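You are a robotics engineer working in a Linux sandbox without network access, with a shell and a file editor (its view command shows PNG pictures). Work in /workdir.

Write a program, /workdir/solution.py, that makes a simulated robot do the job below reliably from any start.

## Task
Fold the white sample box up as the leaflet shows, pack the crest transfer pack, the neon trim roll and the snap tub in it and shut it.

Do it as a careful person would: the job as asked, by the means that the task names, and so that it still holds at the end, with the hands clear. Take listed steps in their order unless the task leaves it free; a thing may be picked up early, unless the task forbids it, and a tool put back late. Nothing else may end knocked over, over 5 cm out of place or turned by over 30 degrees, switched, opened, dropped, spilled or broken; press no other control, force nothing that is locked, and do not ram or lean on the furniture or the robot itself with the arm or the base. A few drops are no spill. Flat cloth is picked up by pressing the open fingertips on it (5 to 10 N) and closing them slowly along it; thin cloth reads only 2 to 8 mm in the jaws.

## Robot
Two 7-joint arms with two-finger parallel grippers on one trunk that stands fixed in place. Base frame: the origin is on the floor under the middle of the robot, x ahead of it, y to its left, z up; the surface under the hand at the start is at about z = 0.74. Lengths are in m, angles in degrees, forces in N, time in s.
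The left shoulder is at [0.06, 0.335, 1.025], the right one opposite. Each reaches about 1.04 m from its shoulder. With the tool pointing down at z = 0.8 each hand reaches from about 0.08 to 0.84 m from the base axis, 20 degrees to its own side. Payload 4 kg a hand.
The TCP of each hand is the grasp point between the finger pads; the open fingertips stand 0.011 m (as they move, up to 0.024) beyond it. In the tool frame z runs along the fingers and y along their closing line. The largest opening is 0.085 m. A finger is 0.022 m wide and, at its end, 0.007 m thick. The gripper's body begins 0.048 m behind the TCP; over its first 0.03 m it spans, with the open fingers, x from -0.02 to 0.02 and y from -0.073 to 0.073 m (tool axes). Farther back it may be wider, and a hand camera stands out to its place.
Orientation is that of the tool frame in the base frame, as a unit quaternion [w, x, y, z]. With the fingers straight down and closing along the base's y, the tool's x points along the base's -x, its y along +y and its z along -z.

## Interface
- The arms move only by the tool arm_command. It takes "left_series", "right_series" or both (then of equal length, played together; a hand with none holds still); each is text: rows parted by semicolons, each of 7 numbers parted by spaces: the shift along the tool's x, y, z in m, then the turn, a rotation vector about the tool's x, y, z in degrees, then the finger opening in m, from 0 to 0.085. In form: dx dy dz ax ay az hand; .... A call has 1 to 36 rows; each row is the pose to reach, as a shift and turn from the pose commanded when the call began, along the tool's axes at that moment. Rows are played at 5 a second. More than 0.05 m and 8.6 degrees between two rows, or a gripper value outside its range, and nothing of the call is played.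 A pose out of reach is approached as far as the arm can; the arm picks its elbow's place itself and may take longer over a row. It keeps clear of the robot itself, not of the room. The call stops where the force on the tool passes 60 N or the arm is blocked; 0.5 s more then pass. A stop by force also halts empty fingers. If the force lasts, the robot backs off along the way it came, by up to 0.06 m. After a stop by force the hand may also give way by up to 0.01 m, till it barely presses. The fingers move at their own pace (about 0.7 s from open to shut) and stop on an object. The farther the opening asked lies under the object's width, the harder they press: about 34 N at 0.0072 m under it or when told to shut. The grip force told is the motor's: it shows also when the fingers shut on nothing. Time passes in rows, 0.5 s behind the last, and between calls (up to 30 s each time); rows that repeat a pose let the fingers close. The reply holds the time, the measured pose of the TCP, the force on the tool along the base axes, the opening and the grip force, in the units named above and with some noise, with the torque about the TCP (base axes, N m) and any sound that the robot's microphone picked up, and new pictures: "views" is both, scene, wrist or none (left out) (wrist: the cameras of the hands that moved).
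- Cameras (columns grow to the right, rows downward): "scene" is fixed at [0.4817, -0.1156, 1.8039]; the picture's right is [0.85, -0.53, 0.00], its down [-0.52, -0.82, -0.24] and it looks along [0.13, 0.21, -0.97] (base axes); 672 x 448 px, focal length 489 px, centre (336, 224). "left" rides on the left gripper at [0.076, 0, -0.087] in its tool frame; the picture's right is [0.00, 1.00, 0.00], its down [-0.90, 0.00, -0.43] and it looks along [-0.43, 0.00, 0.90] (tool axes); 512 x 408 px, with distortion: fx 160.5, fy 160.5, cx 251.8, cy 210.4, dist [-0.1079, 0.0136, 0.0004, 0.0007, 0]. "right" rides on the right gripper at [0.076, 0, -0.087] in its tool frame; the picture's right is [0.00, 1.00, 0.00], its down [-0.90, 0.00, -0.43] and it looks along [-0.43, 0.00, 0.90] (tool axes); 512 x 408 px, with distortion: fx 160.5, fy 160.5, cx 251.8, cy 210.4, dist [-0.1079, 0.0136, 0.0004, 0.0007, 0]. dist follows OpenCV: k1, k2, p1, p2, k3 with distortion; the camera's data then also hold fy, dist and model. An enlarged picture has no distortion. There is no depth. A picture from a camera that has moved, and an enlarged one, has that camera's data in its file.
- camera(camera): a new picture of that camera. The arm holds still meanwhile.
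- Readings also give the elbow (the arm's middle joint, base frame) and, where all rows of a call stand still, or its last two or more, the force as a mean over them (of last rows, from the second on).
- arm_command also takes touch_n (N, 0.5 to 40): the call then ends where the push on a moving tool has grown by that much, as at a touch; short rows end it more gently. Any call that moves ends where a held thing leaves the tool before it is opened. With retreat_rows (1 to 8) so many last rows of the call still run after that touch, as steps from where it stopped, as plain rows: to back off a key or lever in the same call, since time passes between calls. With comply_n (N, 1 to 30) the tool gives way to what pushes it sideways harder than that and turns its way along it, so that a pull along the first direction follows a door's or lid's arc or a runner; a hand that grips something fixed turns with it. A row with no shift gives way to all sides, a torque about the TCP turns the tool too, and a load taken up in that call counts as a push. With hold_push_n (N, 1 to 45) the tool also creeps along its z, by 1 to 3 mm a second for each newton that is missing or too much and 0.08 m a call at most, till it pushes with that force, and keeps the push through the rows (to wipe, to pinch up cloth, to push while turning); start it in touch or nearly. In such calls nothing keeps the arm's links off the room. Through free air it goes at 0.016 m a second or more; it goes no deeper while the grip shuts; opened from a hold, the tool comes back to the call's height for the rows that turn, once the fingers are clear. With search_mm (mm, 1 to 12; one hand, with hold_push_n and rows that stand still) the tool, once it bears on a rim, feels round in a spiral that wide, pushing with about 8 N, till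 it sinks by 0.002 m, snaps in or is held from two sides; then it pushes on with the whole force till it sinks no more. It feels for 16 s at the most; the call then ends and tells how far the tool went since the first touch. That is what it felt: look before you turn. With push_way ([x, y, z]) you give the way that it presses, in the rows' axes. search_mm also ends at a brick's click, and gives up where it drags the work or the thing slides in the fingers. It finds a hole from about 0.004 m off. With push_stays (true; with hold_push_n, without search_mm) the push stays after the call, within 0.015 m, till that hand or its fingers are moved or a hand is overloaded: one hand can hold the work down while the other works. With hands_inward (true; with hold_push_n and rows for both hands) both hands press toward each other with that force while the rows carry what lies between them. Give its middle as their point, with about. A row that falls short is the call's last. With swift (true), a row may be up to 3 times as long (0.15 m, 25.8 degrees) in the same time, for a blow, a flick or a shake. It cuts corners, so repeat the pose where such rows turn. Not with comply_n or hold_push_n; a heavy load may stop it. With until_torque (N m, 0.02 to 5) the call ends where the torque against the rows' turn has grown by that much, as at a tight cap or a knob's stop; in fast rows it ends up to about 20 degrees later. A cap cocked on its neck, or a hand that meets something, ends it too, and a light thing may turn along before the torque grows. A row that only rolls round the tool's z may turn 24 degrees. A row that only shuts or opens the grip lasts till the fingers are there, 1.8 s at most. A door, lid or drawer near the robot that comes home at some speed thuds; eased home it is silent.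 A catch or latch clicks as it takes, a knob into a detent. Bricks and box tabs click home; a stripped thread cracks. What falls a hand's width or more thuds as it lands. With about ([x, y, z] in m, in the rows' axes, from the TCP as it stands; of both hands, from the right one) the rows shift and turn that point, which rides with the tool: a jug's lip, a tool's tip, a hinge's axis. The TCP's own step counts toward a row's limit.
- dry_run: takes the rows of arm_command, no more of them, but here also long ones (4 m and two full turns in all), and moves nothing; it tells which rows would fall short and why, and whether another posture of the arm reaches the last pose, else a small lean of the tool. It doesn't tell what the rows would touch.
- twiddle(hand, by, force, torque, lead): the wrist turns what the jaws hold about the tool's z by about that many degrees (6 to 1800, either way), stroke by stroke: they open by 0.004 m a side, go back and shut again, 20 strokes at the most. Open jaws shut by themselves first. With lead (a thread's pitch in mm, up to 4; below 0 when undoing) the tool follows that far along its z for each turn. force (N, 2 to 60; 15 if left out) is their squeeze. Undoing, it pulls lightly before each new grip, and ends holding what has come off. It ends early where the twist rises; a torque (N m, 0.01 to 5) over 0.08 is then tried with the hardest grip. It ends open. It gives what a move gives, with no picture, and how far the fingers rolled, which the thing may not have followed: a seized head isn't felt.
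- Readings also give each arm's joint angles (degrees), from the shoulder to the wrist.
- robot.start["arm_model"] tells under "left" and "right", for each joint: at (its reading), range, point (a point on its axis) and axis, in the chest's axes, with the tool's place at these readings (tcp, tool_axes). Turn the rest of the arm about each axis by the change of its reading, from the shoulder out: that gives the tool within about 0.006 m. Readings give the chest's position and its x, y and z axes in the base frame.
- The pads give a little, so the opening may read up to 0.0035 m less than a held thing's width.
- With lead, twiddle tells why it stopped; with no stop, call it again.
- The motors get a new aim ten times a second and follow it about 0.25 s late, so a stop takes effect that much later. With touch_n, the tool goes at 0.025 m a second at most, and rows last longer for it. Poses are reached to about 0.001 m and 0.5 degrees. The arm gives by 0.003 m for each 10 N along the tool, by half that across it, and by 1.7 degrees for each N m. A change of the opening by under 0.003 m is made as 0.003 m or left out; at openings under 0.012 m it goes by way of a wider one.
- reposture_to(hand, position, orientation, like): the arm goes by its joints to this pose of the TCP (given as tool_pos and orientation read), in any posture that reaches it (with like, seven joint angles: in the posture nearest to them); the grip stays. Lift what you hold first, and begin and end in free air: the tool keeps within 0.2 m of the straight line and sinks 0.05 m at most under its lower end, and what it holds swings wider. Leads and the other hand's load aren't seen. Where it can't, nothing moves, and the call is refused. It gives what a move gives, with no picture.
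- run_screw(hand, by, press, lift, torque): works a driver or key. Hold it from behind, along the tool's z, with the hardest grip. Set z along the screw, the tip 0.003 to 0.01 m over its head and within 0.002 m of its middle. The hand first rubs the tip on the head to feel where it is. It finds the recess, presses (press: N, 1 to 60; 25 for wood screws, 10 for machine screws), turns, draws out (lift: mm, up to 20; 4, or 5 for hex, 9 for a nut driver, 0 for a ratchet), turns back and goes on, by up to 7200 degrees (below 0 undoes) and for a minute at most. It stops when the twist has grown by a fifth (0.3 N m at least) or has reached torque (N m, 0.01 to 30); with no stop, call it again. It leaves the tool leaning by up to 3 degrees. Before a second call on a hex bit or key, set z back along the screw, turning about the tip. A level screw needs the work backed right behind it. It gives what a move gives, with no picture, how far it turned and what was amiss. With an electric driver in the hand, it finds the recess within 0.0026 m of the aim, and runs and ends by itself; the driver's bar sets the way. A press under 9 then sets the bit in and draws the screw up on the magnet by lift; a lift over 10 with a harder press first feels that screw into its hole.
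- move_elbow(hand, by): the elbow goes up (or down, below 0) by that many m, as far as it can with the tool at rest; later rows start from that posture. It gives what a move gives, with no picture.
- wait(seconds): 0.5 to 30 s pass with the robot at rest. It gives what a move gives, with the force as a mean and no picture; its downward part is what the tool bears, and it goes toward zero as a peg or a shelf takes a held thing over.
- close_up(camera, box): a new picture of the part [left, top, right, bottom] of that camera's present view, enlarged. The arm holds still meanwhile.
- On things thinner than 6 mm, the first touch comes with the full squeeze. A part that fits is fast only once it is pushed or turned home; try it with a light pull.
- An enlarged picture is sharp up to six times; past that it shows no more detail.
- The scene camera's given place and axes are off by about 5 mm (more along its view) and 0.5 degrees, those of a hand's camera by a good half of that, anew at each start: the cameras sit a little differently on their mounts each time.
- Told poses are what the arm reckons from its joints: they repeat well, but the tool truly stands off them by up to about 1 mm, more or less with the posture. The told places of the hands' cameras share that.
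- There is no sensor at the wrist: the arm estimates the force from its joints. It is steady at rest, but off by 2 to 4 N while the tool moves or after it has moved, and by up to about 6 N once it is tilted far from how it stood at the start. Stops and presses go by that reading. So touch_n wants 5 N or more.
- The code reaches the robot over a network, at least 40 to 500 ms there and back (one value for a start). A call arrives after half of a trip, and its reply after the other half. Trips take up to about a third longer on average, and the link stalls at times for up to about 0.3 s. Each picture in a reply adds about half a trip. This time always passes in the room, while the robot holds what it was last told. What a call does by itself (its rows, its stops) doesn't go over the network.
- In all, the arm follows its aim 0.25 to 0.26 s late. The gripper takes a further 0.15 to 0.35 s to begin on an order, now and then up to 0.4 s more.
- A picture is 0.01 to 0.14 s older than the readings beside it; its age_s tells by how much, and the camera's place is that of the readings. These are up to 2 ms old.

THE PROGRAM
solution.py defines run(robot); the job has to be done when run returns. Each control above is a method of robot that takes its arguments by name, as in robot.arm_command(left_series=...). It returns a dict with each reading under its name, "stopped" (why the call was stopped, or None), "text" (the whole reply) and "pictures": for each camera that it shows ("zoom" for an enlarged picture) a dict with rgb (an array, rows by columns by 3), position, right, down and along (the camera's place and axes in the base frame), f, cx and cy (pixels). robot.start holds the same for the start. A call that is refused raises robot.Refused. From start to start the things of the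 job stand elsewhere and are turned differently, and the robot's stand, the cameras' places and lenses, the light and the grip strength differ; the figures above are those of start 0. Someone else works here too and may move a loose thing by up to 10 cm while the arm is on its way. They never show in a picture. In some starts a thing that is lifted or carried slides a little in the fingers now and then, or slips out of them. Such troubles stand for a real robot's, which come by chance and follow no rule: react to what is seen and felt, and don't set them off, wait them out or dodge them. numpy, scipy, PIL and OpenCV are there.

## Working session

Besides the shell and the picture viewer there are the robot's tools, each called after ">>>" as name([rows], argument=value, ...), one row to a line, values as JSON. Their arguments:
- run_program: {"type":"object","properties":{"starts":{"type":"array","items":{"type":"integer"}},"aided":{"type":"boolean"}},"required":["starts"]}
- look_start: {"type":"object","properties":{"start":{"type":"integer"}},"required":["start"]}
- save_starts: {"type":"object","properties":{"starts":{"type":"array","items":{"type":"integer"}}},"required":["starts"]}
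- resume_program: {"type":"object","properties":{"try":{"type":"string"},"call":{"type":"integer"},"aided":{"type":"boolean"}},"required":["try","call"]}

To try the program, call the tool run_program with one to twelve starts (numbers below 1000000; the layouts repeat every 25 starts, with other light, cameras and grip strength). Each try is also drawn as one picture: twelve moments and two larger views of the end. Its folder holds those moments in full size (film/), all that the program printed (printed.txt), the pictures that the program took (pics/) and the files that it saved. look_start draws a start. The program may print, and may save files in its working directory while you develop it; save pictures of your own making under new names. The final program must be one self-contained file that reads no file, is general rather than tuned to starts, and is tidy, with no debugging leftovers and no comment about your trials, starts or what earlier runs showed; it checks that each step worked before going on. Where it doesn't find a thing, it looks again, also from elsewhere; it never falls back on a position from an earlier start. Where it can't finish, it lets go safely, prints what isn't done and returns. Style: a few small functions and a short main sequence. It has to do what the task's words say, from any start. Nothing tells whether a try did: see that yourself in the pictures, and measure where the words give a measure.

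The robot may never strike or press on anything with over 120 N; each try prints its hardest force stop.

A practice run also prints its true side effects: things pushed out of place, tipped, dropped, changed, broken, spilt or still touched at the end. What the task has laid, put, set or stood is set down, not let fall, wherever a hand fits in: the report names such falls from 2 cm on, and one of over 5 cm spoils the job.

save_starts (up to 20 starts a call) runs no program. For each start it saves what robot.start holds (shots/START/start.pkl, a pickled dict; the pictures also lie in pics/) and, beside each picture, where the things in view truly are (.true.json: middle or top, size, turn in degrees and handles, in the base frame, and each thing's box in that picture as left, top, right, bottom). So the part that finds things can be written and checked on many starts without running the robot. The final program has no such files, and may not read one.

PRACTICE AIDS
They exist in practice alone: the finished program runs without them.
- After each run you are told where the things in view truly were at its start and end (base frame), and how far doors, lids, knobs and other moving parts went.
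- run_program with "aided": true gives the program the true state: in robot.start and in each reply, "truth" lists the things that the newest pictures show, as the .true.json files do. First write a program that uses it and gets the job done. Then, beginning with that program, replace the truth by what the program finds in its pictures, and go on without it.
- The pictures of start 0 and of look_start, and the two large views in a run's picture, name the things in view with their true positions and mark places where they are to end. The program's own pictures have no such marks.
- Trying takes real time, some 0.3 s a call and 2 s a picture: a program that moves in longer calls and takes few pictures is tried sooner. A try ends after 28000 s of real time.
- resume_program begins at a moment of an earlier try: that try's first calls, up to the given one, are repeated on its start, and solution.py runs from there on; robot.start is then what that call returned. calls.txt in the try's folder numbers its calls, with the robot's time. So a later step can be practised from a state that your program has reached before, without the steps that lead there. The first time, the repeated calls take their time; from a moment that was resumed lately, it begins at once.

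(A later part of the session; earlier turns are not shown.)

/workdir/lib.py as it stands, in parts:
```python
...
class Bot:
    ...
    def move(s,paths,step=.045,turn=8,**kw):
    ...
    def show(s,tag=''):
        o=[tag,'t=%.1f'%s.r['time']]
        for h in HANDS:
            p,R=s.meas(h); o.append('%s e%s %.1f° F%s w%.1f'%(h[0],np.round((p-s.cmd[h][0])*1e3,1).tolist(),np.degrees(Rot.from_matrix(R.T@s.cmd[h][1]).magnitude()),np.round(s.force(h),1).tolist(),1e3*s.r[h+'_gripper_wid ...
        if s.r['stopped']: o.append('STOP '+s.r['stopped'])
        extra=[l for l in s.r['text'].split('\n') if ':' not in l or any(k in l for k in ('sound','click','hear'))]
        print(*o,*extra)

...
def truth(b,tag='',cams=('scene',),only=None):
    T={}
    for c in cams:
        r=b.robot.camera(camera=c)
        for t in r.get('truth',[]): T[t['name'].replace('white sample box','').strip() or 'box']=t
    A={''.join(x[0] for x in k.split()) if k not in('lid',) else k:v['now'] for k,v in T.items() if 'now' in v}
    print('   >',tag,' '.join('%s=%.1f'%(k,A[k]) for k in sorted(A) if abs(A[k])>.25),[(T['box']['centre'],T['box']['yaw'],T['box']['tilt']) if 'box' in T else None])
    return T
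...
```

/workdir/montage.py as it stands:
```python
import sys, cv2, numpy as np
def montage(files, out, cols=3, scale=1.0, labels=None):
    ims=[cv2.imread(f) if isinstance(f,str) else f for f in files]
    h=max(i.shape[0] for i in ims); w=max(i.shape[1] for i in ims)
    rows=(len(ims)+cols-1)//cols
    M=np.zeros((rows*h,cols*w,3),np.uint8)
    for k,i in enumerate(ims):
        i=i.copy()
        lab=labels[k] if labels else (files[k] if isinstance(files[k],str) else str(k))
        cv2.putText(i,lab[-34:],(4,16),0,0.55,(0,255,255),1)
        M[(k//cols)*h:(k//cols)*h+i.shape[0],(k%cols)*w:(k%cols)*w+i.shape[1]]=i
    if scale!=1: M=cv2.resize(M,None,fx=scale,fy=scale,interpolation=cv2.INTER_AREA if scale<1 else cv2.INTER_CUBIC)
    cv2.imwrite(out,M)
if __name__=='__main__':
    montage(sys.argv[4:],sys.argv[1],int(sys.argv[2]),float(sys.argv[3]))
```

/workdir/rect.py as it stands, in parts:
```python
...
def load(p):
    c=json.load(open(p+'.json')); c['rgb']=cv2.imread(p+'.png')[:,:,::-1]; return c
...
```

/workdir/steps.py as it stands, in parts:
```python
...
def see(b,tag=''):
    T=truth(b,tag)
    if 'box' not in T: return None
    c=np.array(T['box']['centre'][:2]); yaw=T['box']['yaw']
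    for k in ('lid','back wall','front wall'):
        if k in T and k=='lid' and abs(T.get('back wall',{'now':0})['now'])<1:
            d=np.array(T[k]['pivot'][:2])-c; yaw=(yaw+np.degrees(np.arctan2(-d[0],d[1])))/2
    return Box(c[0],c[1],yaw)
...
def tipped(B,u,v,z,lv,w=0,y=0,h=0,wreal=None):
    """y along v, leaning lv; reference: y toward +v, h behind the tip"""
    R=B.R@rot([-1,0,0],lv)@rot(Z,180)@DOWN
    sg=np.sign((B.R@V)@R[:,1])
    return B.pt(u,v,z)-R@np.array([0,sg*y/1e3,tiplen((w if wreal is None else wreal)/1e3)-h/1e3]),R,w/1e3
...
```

View /workdir/view/m0.png

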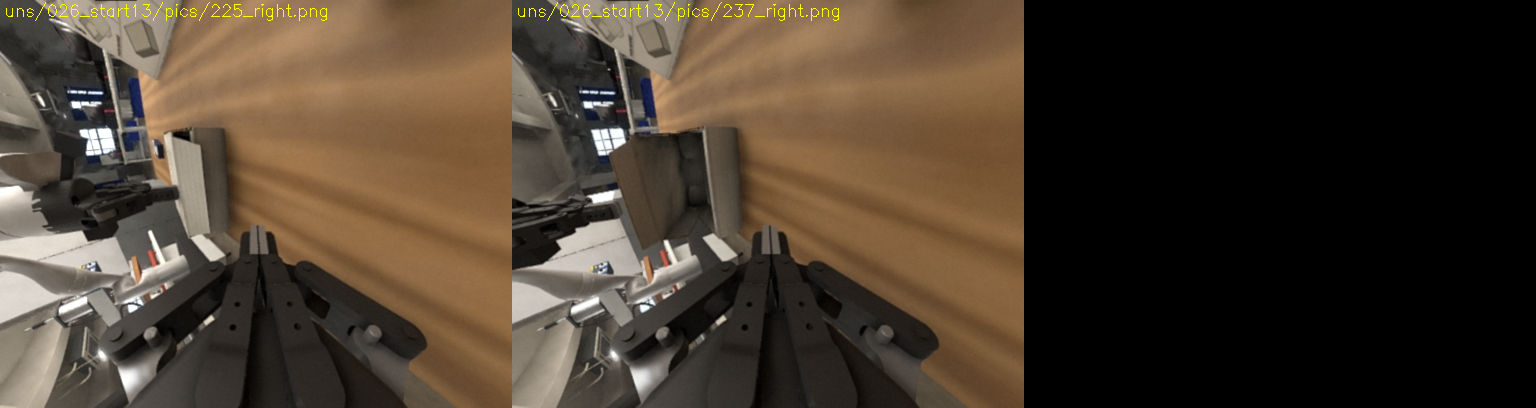

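```bash
cd /workdir; grep -n " 349\.[0-9]" runs/026_start13/calls.txt
python - <<'EOF'
s=open('steps.py').read()
s+='''
def straddle(B,th,dz=0,back=0):
    """front finger on the lid at angle th, rear pad behind the back wall"""
    t=np.radians(th); rear=np.array([83.1+back,40.])
    r=np.linspace(60,110,501); P=np.c_[81.6-r*np.sin(t)+1.5*np.cos(t),49.5+r*np.cos(t)+1.5*np.sin(t)]
    f=P[np.argmin(abs(np.linalg.norm(P-rear,axis=1)-85))]
    lean=np.degrees(np.arctan2(f[1]-rear[1],rear[0]-f[0]))
    return tipped(B,0,rear[0],rear[1]+dz,lean,85,y=42.5)
def shut2(b,B,F,L,tuck=-67):
    T=lambda v,z,lv=-58,y=-6.5: tipped(B,0,v,z,lv,y=y)
    def K(th,r=125,dz=0,w=0):
        t=np.radians(th)
        return tipped(B,0,81.6-r*np.sin(t)+1.5*np.cos(t),49.5+r*np.cos(t)+1.5*np.sin(t)+dz,20,y=-6.5)
    b.move({L:[K(50),K(35),K(20),K(10)]}); truth(b,'let go')
    b.move({L:[straddle(B,45,70,70)]*4+[straddle(B,45,0,30),straddle(B,50,0,8),straddle(B,63)]},step=.02); b.show('straddled'); truth(b)
    b.move({F:[T(-79,56),T(-115,58),T(-112,100,-42,6.5)]}); truth(b,'F back')
    b.move({L:[straddle(B,68)]},step=.01); b.show('68'); truth(b)
    for v,z in ((-93,90),(-83,82),(-73,77),(tuck,76)):
        b.move({F:[T(v,z,-42,6.5)]},step=.004); b.show('push'); truth(b)
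    for th,z in ((72,68),(76,64),(79,64)):
        b.move({L:[straddle(B,th)],F:[T(tuck-1,z,-42,6.5)]},step=.004); b.show(str(th)); truth(b)
    b.move({F:[T(-85,64,-42,6.5),tipped(B,0,-200,60,-50)]}); truth(b,'F away',cams=('scene',F))
    for th in (84,88,91):
        b.move({L:[straddle(B,th)]},step=.01); b.show(str(th)); truth(b)
    b.move({L:[straddle(B,91,-8)]*3}); b.show('press'); truth(b)
    b.r=b.robot.wait(seconds=8)
    b.move({L:[straddle(B,91,0,3),straddle(B,91,120,20)]},step=.01); truth(b,'released',cams=('scene',F))
    for i in range(2): b.r=b.robot.wait(seconds=10); truth(b)
'''
open('steps.py','w').write(s)
EOF
cat > solution.py <<'EOF'
import os,sys
sys.path.insert(0,'/workdir')
from steps import *
def run(robot):
    b=Bot(robot,'026')
    B=see(b)
    shut2(b,B,'right','left')
EOF
```

```text
166:166 349.1 s arm_command
167:167 349.3 s camera
```

>>> resume_program(try="026_start13", call=167, aided=true)

```text
start 13: the program ran to its end; ended at 417 s after 42 calls; force stops 0; side effects: none; picture: runs/027_start13/film.png
truly, at the start (base frame, m): white sample box middle [0.614, -0.073, 0.741], turned 20.0 degrees; crest transfer pack middle [0.612, 0.337, 0.751], turned 166.0 degrees; white sample box inside top [0.614, -0.071, 0.743], turned 20.0 degrees; neon trim roll middle [0.753, -0.322, 0.752], turned 47.0 degrees; snap tub middle [0.895, -0.268, 0.755], turned -104.0 degrees; white sample box left front ear middle [0.548, -0.212, 0.741], turned to -0.0 degrees (shut 90.0, open 0.0); white sample box inner wall middle [0.67, -0.223, 0.741], turned to 0.0 degrees (shut 90.0, open 0.0); white sample box wall top middle [0.66, -0.198, 0.741], turned to -0.0 degrees (shut 90.0, open 0.0); white sample box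 front wall middle [0.651, -0.172, 0.741], turned to -0.0 degrees (shut 90.0, open 0.0); white sample box lid middle [0.543, 0.121, 0.741], turned to -0.0 degrees (shut 90.0, open 0.0); white sample box lid flap middle [0.51, 0.211, 0.741], turned to 0.0 degrees (shut 90.0, open 0.0); white sample box left lid wing middle [0.448, 0.089, 0.741], turned to 0.0 degrees (shut 90.0, open 0.0); white sample box left side middle [0.511, -0.111, 0.741], turned to 0.0 degrees (shut 90.0, open 0.0); white sample box right lid wing middle [0.636, 0.158, 0.741], turned to 0.0 degrees (shut 90.0, open 0.0); white sample box back wall middle [0.578, 0.026, 0.741], turned to -0.0 degrees (shut 90.0, open 0.0); white sample box left back ear middle [0.474, -0.012, 0.741], turned to 0.0 degrees (shut 90.0, open 0.0)
truly, at the end (base frame, m): white sample box middle [0.568, -0.073, 0.742], turned 0.0 degrees; crest transfer pack middle [0.612, 0.337, 0.751], turned 166.0 degrees; white sample box inside top [0.568, -0.072, 0.743], turned 0.0 degrees; neon trim roll middle [0.753, -0.322, 0.752], turned 47.0 degrees; snap tub middle [0.895, -0.268, 0.755], turned -104.0 degrees; white sample box wall top middle [0.568, -0.152, 0.79], turned to 80.8 degrees (shut 90.0, open 0.0); white sample box front wall middle [0.568, -0.155, 0.766], turned to 89.5 degrees (shut 90.0, open 0.0); white sample box inner wall middle [0.568, -0.148, 0.767], turned to 98.3 degrees (shut 90.0, open 0.0); white sample box lid middle [0.568, -0.066, 0.786], turned to 94.9 degrees (shut 90.0, open 0.0); white sample box lid flap middle [0.568, -0.144, 0.763], turned to 84.7 degrees (shut 90.0, open 0.0); white sample box back wall middle [0.568, 0.009, 0.766], turned to 87.5 degrees (shut 90.0, open 0.0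); white sample box left front ear middle [0.51, -0.152, 0.766], turned to 89.6 degrees (shut 90.0, open 0.0); white sample box left back ear middle [0.509, 0.005, 0.766], turned to 89.6 degrees (shut 90.0, open 0.0); white sample box left lid wing middle [0.485, -0.068, 0.768], turned to 87.8 degrees (shut 90.0, open 0.0); white sample box left side middle [0.481, -0.073, 0.766], turned to 89.7 degrees (shut 90.0, open 0.0); white sample box right side middle [0.655, -0.074, 0.766], turned to 89.7 degrees (shut 90.0, open 0.0)
truly, parts that move: white sample box left front ear turns from 90 (shut) to 0 (open) degrees: -0 at the start, -0 to 89.6 on the way, 89.6 at the end; white sample box inner wall turns from 90 (shut) to 0 (open) degrees: 0 at the start, 0 to 98.5 on the way, 98.3 at the end; white sample box wall top turns from 90 (shut) to 0 (open) degrees: -0 at the start, -0 to 80.8 on the way, 80.8 at the end; white sample box front wall turns from 90 (shut) to 0 (open) degrees: -0 at the start, -0 to 89.5 on the way, 89.5 at the end; white sample box lid turns from 90 (shut) to 0 (open) degrees: -0 at the start, -0 to 94.9 on the way, 94.9 at the end; white sample box lid flap turns from 90 (shut) to 0 (open) degrees: 0 at the start, 0 to 97.9 on the way, 84.7 at the end; white sample box left lid wing turns from 90 (shut) to 0 (open) degrees: 0 at the start, 0 to 87.8 on the way, 87.8 at the end; white sample box left side turns from 90 (shut) to 0 (open) degrees: 0 at the start, 0 to 89.7 on the way, 89.7 at the end
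, -1.0] w0.0
   >  bw=84.4 fw=89.5 iw=98.3 lbe=89.1 lf=96.5 lfe=89.6 lid=70.3 llw=86.8 ls=88.8 rbe=89.1 rlw=90.7 wt=80.7 [([0.568, -0.069, 0.741], 0.0, 0)]
72 t=370.0 l e[-0.5, 0.3, 1.8] 0.5° F[2.3, 2.7, 3.3] w86.5 r e[0.3, 0.2, -0.6] 0.2° F[0.1, -1.8, -1.9] w0.0
   >  bw=85.2 fw=89.5 iw=98.3 lbe=89.2 lf=97.9 lfe=89.6 lid=73.8 llw=86.9 ls=88.8 rbe=89.2 rlw=90.7 wt=80.7 [([0.568, -0.068, 0.741], 0.0, 0)]
76 t=371.2 l e[-1.1, 0.5, 2.0] 0.4° F[1.9, 2.3, 3.6] w86.5 r e[0.2, -0.4, -1.0] 0.3° F[1.5, -1.4, -0.8] w0.0
   >  bw=85.7 fw=89.5 iw=98.3 lbe=89.2 lf=96.8 lfe=89.6 lid=77.3 llw=87.1 ls=88.8 rbe=89.2 rlw=90.7 wt=80.7 [([0.568, -0.067, 0.741], 0.0, 0)]
79 t=372.5 l e[-0.2, 0.6, 2.7] 0.5° F[1.4, 3.7, 4.7] w86.5 r e[0.1, -0.9, -1.3] 0.3° F[1.4, -1.8, -0.6] w0.0
   >  bw=86.4 fw=89.5 iw=98.3 lbe=89.3 lf=95.4 lfe=89.6 lid=78.8 llw=87.1 ls=88.8 rbe=89.3 rlw=90.7 wt=80.7 [([0.569, -0.067, 0.741], 0.0, 0)]
   > F away bw=86.0 fw=89.4 iw=98.3 lbe=89.2 lf=90.6 lid=79.3 llw=87.1 ls=88.8 rbe=89.2 rlw=90.7 rs=88.8 wt=80.7 [([0.568, -0.07, 0.741], 0.0, 0)]
84 t=376.7 l e[-0.8, -0.6, 1.9] 0.5° F[0.8, 1.3, 2.2] w86.1 r e[0.2, 1.7, -0.2] 0.2° F[0.4, 1.2, -1.8] w0.0
   >  bw=86.6 fw=89.5 iw=98.3 lbe=89.3 lf=91.4 lid=84.6 llw=87.3 ls=88.7 rbe=89.3 rlw=90.5 rs=88.8 wt=80.7 [([0.568, -0.071, 0.741], 0.0, 0)]
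88 t=378.1 l e[-0.7, 0.2, 1.7] 0.3° F[1.0, 1.0, 1.8] w85.5 r e[0.1, 1.8, -0.1] 0.2° F[0.3, 1.4, -1.6] w0.0
   >  bw=87.1 fw=89.5 iw=98.3 lbe=89.4 lf=89.5 lid=89.2 llw=87.5 ls=88.8 rbe=89.4 rlw=90.4 rs=88.8 wt=80.7 [([0.568, -0.074, 0.741], 0.0, 0)]
91 t=379.4 l e[-0.8, -0.7, 3.1] 0.2° F[-0.1, 1.3, 2.6] w85.5 r e[0.1, 2.0, -0.1] 0.2° F[0.5, 1.3, -2.1] w0.0
   >  bw=87.3 fw=89.5 iw=98.3 lbe=89.5 lf=88.1 lid=91.2 llw=87.6 ls=89.0 rbe=89.5 rlw=90.4 rs=89.0 wt=80.7 [([0.568, -0.074, 0.741], 0.0, 0)]
press t=381.1 l e[-0.2, -1.7, 5.0] 0.6° F[0.3, 0.2, 5.8] w85.5 r e[0.0, 1.8, -0.1] 0.2° F[0.4, 1.3, -2.1] w0.0
   >  bw=87.6 fw=89.5 iw=98.3 lbe=89.7 lf=84.7 lid=94.9 llw=87.8 ls=89.7 rbe=89.7 rlw=90.4 rs=89.7 wt=80.8 [([0.568, -0.074, 0.741], 0.0, 0)]
   > released bw=87.5 fw=89.5 iw=98.3 lbe=89.6 lf=84.7 lfe=89.6 lid=94.9 llw=87.8 ls=89.7 rbe=89.6 rlw=90.4 rs=89.7 wt=80.8 [([0.568, -0.073, 0.742], 0.0, 0)]
   >  bw=87.5 fw=89.5 iw=98.3 lbe=89.6 lf=84.7 lfe=89.6 lid=94.9 llw=87.8 ls=89.7 rs=89.7 wt=80.8 [([0.568, -0.073, 0.742], 0.0, 0)]
   >  bw=87.5 fw=89.5 iw=98.3 lbe=89.6 lf=84.7 lfe=89.6 lid=94.9 llw=87.8 ls=89.7 rs=89.7 wt=80.8 [([0.568, -0.073, 0.742], 0.0, 0)]
```

```bash
cd /workdir; cat runs/027_start13/printed.txt | cut -c1-170 | head -22;  python montage.py view/m0.png 3 1 $(ls runs/027_start13/pics/*right.png)
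```

```text
   >  bw=90.5 iw=98.4 lbe=90.0 lf=50.0 lfe=89.6 lid=61.3 llw=86.7 ls=88.8 rbe=90.0 rlw=90.8 rs=88.8 wt=80.7 [([0.569, -0.065, 0.742], 0.0, 0)]
   > let go bw=67.7 fw=89.5 iw=98.4 lf=50.0 lfe=89.6 lid=39.5 llw=83.5 ls=88.8 rlw=90.8 rs=88.8 wt=80.7 [([0.569, -0.065, 0.742], 0.0, 0)]
straddled t=356.8 l e[0.1, -0.1, 1.5] 0.4° F[1.7, 2.5, 1.2] w85.1 r e[1.2, 1.1, 6.7] 0.7° F[0.6, 0.5, 11.5] w0.0
   >  bw=90.5 iw=98.3 lbe=90.1 lf=49.9 lfe=89.6 lid=61.0 llw=86.7 ls=88.8 rbe=90.1 rlw=90.8 rs=88.8 wt=80.7 [([0.569, -0.065, 0.741], 0.0, 0)]
   > F back bw=90.5 iw=98.3 lbe=90.0 lf=49.9 lfe=89.6 lid=60.3 llw=86.7 ls=88.8 rbe=90.0 rlw=90.8 rs=88.8 wt=80.7 [([0.569, -0.066, 0.741], 0.0, 0)]
68 t=361.0 l e[-0.1, -0.0, 1.5] 0.4° F[2.3, 2.4, 0.9] w85.1 r e[-0.1, 0.5, -0.1] 0.2° F[-0.5, 0.0, -1.5] w0.0
   >  bw=90.5 iw=98.3 lbe=90.0 lf=49.9 lfe=89.6 lid=64.5 llw=86.8 ls=88.8 rbe=90.0 rlw=90.8 rs=88.8 wt=80.7 [([0.568, -0.07, 0.741], 0.0, 0)]
push t=363.2 l e[-1.2, 0.5, 1.3] 0.4° F[2.1, 3.1, 2.4] w85.1 r e[0.2, -0.0, -0.3] 0.2° F[1.2, -1.5, -1.0] w0.0
   >  bw=90.2 iw=98.3 lbe=89.7 lf=56.1 lfe=89.6 lid=64.8 llw=86.8 ls=88.8 rbe=90.0 rlw=90.8 rs=88.8 wt=80.7 [([0.568, -0.07, 0.741], 0.0, 0)]
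push t=365.2 l e[-0.9, -0.2, 2.1] 0.3° F[1.8, 3.5, 2.8] w86.1 r e[0.5, -0.4, -0.5] 0.3° F[1.0, -4.0, 0.1] w0.0
   >  bw=89.1 fw=89.5 iw=98.3 lbe=89.7 lf=74.3 lfe=89.6 lid=65.5 llw=86.8 ls=88.8 rbe=90.0 rlw=90.8 wt=80.7 [([0.568, -0.07, 0.741], 0.0, 0)]
push t=366.8 l e[-0.8, -0.0, 2.3] 0.3° F[1.7, 3.6, 2.9] w86.5 r e[0.5, -0.6, -0.1] 0.3° F[0.9, -4.6, -1.3] w0.0
   >  bw=84.7 fw=89.5 iw=98.3 lbe=89.7 lf=86.3 lfe=89.6 lid=70.1 llw=86.8 ls=88.8 rbe=90.0 rlw=90.8 wt=80.7 [([0.568, -0.069, 0.741], 0.0, 0)]
push t=368.3 l e[-0.7, 0.3, 2.6] 0.3° F[1.8, 3.9, 3.0] w86.5 r e[0.6, -0.9, -0.6] 0.3° F[0.2, -3.4, -1.0] w0.0
   >  bw=84.4 fw=89.5 iw=98.3 lbe=89.1 lf=96.5 lfe=89.6 lid=70.3 llw=86.8 ls=88.8 rbe=89.1 rlw=90.7 wt=80.7 [([0.568, -0.069, 0.741], 0.0, 0)]
72 t=370.0 l e[-0.5, 0.3, 1.8] 0.5° F[2.3, 2.7, 3.3] w86.5 r e[0.3, 0.2, -0.6] 0.2° F[0.1, -1.8, -1.9] w0.0
   >  bw=85.2 fw=89.5 iw=98.3 lbe=89.2 lf=97.9 lfe=89.6 lid=73.8 llw=86.9 ls=88.8 rbe=89.2 rlw=90.7 wt=80.7 [([0.568, -0.068, 0.741], 0.0, 0)]
76 t=371.2 l e[-1.1, 0.5, 2.0] 0.4° F[1.9, 2.3, 3.6] w86.5 r e[0.2, -0.4, -1.0] 0.3° F[1.5, -1.4, -0.8] w0.0
   >  bw=85.7 fw=89.5 iw=98.3 lbe=89.2 lf=96.8 lfe=89.6 lid=77.3 llw=87.1 ls=88.8 rbe=89.2 rlw=90.7 wt=80.7 [([0.568, -0.067, 0.741], 0.0, 0)]
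79 t=372.5 l e[-0.2, 0.6, 2.7] 0.5° F[1.4, 3.7, 4.7] w86.5 r e[0.1, -0.9, -1.3] 0.3° F[1.4, -1.8, -0.6] w0.0
   >  bw=86.4 fw=89.5 iw=98.3 lbe=89.3 lf=95.4 lfe=89.6 lid=78.8 llw=87.1 ls=88.8 rbe=89.3 rlw=90.7 wt=80.7 [([0.569, -0.067, 0.741], 0.0, 0)]
   > F away bw=86.0 fw=89.4 iw=98.3 lbe=89.2 lf=90.6 lid=79.3 llw=87.1 ls=88.8 rbe=89.2 rlw=90.7 rs=88.8 wt=80.7 [([0.568, -0.07, 0.741], 0.0, 0)]
```

View /workdir/view/m0.png

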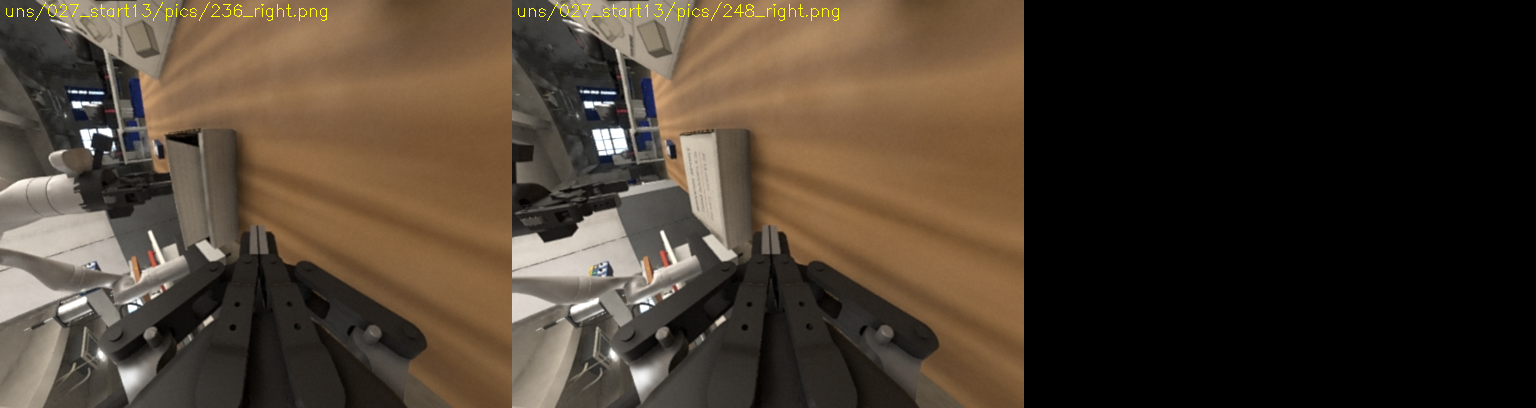

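```bash
cd /workdir
python - <<'EOF'
import json,glob,numpy as np
for s in range(20):
    T={}
    for f in glob.glob(f'shots/{s}/pics/*.true.json'):
        d=json.load(open(f)); d=d if isinstance(d,list) else d.get('things',d)
        for t in d: T[t['name']]=t
    if s==0:
        for k in ('white sample box','leaflet','crest transfer pack','snap tub','neon trim roll','white sample box left lid wing'): print(T.get(k))
    o=[s]
    for k in ('white sample box','crest transfer pack','neon trim roll','snap tub','leaflet'):
        t=T.get(k); o.append('%s %s %s'%(np.round(t['centre'][:2],3).tolist(),int(t['yaw']),np.round(np.array(t['size'])*1e3).astype(int).tolist()) if t else None)
    print(*o,[k for k in T if 'sample box' not in k and k not in ('crest transfer pack','neon trim roll','snap tub','leaflet')])
EOF
python montage.py view/m0.png 4 0.75 $(for s in 0 1 2 3 6 7 8 9 10 11 12 14 15 17 18 19; do ls shots/$s/pics/*left.png; done)
```

```text
{'name': 'white sample box', 'centre': [0.612, -0.028, 0.741], 'size': [0.173, 0.163, 0.003], 'yaw': -17.0, 'tilt': 0, 'foot_top_z': [0.74, 0.743], 'box': [137, 168, 214, 254]}
None
{'name': 'crest transfer pack', 'centre': [0.583, 0.423, 0.751], 'size': [0.052, 0.078, 0.022], 'yaw': 141.0, 'tilt': 0, 'foot_top_z': [0.74, 0.762], 'box': [352, 185, 393, 226]}
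{'name': 'snap tub', 'centre': [0.714, -0.339, 0.755], 'size': [0.048, 0.048, 0.03], 'yaw': -26.0, 'tilt': 0, 'foot_top_z': [0.74, 0.77], 'box': [65, 240, 89, 261]}
{'name': 'neon trim roll', 'centre': [0.572, -0.278, 0.752], 'size': [0.054, 0.054, 0.025], 'yaw': 64.0, 'tilt': 0, 'foot_top_z': [0.74, 0.765], 'box': [57, 190, 86, 216]}
{'name': 'white sample box left lid wing', 'centre': [0.576, 0.202, 0.741], 'handles': [[0.566, 0.216, 0.741]], 'moves': 'turns', 'axis': [0.29, 0.96, 0.0], 'pivot': [0.593, 0.193, 0.741], 'now': 0.0, 'shut_open': [90.0, 0.0], 'box': [238, 188, 301, 217]}
0 [0.612, -0.028] -17 [173, 163, 3] [0.583, 0.423] 141 [52, 78, 22] [0.572, -0.278] 64 [54, 54, 25] [0.714, -0.339] -26 [48, 48, 30] None []
1 [0.644, -0.083] -9 [173, 163, 3] [0.708, 0.399] -19 [52, 78, 22] [0.573, -0.354] 98 [54, 54, 25] [0.631, -0.435] 90 [48, 48, 30] None []
2 [0.657, -0.123] 9 [173, 163, 3] [0.693, 0.358] 170 [52, 78, 22] [0.57, -0.357] 67 [54, 54, 25] [0.668, -0.386] -66 [48, 48, 30] None []
3 [0.624, -0.032] -10 [173, 163, 3] [0.802, 0.441] -87 [52, 78, 22] [0.698, -0.383] -7 [54, 54, 25] [0.505, -0.323] -106 [48, 48, 30] None []
4 [0.623, -0.027] -3 [173, 163, 3] [0.646, 0.374] 122 [52, 78, 22] [0.701, -0.276] -178 [54, 54, 25] [0.622, -0.385] 4 [48, 48, 30] None []
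5 [0.605, -0.087] -14 [173, 163, 3] [0.805, 0.371] 87 [52, 78, 22] [0.701, -0.373] -72 [54, 54, 25] [0.568, -0.292] 94 [48, 48, 30] None []
6 [0.635, -0.086] -1 [173, 163, 3] [0.581, 0.333] 176 [52, 78, 22] [0.771, -0.38] 104 [54, 54, 25] [0.538, -0.507] 47 [48, 48, 30] None []
7 [0.663, -0.025] 3 [173, 163, 3] [0.701, 0.414] 136 [52, 78, 22] [0.551, -0.286] 45 [54, 54, 25] [0.726, -0.388] -143 [48, 48, 30] None []
8 [0.666, 0.034] 8 [173, 163, 3] [0.814, 0.363] -126 [52, 78, 22] [0.779, -0.227] 66 [54, 54, 25] [0.548, -0.215] 140 [48, 48, 30] None []
9 [0.649, 0.011] 20 [173, 163, 3] [0.638, 0.383] 71 [52, 78, 22] [0.581, -0.228] 89 [54, 54, 25] [0.71, -0.21] 3 [48, 48, 30] None []
10 [0.619, 0.033] 32 [173, 163, 3] [0.704, 0.32] -79 [52, 78, 22] [0.689, -0.322] 8 [54, 54, 25] [0.715, -0.228] 155 [48, 48, 30] None []
11 [0.589, -0.119] 2 [173, 163, 3] [0.791, 0.294] 89 [52, 78, 22] [0.747, -0.404] -88 [54, 54, 25] [0.637, -0.332] -104 [48, 48, 30] None []
12 [0.636, -0.099] 27 [173, 163, 3] [0.848, 0.213] -66 [52, 78, 22] [0.772, -0.321] 28 [54, 54, 25] [0.617, -0.335] 152 [48, 48, 30] None []
13 [0.614, -0.073] 20 [173, 163, 3] [0.612, 0.337] 166 [52, 78, 22] [0.753, -0.322] 47 [54, 54, 25] [0.895, -0.268] -104 [48, 48, 30] None []
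14 [0.606, -0.034] -27 [173, 163, 3] [0.766, 0.347] -150 [52, 78, 22] [0.674, -0.323] 136 [54, 54, 25] [0.779, -0.311] -48 [48, 48, 30] None []
15 [0.634, -0.111] 31 [173, 163, 3] [0.607, 0.28] -124 [52, 78, 22] [0.532, -0.331] 18 [54, 54, 25] [0.818, -0.237] 179 [48, 48, 30] None []
16 [0.677, 0.063] 20 [173, 163, 3] [0.581, 0.467] -159 [52, 78, 22] [0.728, -0.232] -121 [54, 54, 25] [0.625, -0.235] 105 [48, 48, 30] None []
17 [0.664, -0.024] -2 [173, 163, 3] [0.772, 0.417] -149 [52, 78, 22] [0.628, -0.294] -126 [54, 54, 25] [0.737, -0.297] -7 [48, 48, 30] None []
18 [0.585, -0.057] -16 [173, 163, 3] [0.613, 0.393] 71 [52, 78, 22] [0.778, -0.242] 158 [54, 54, 25] [0.736, -0.333] 55 [48, 48, 30] None []
19 [0.659, 0.009] 152 [173, 163, 3] [0.546, 0.398] 75 [52, 78, 22] [0.514, -0.371] 144 [54, 54, 25] [0.637, -0.307] -153 [48, 48, 30] None []
```

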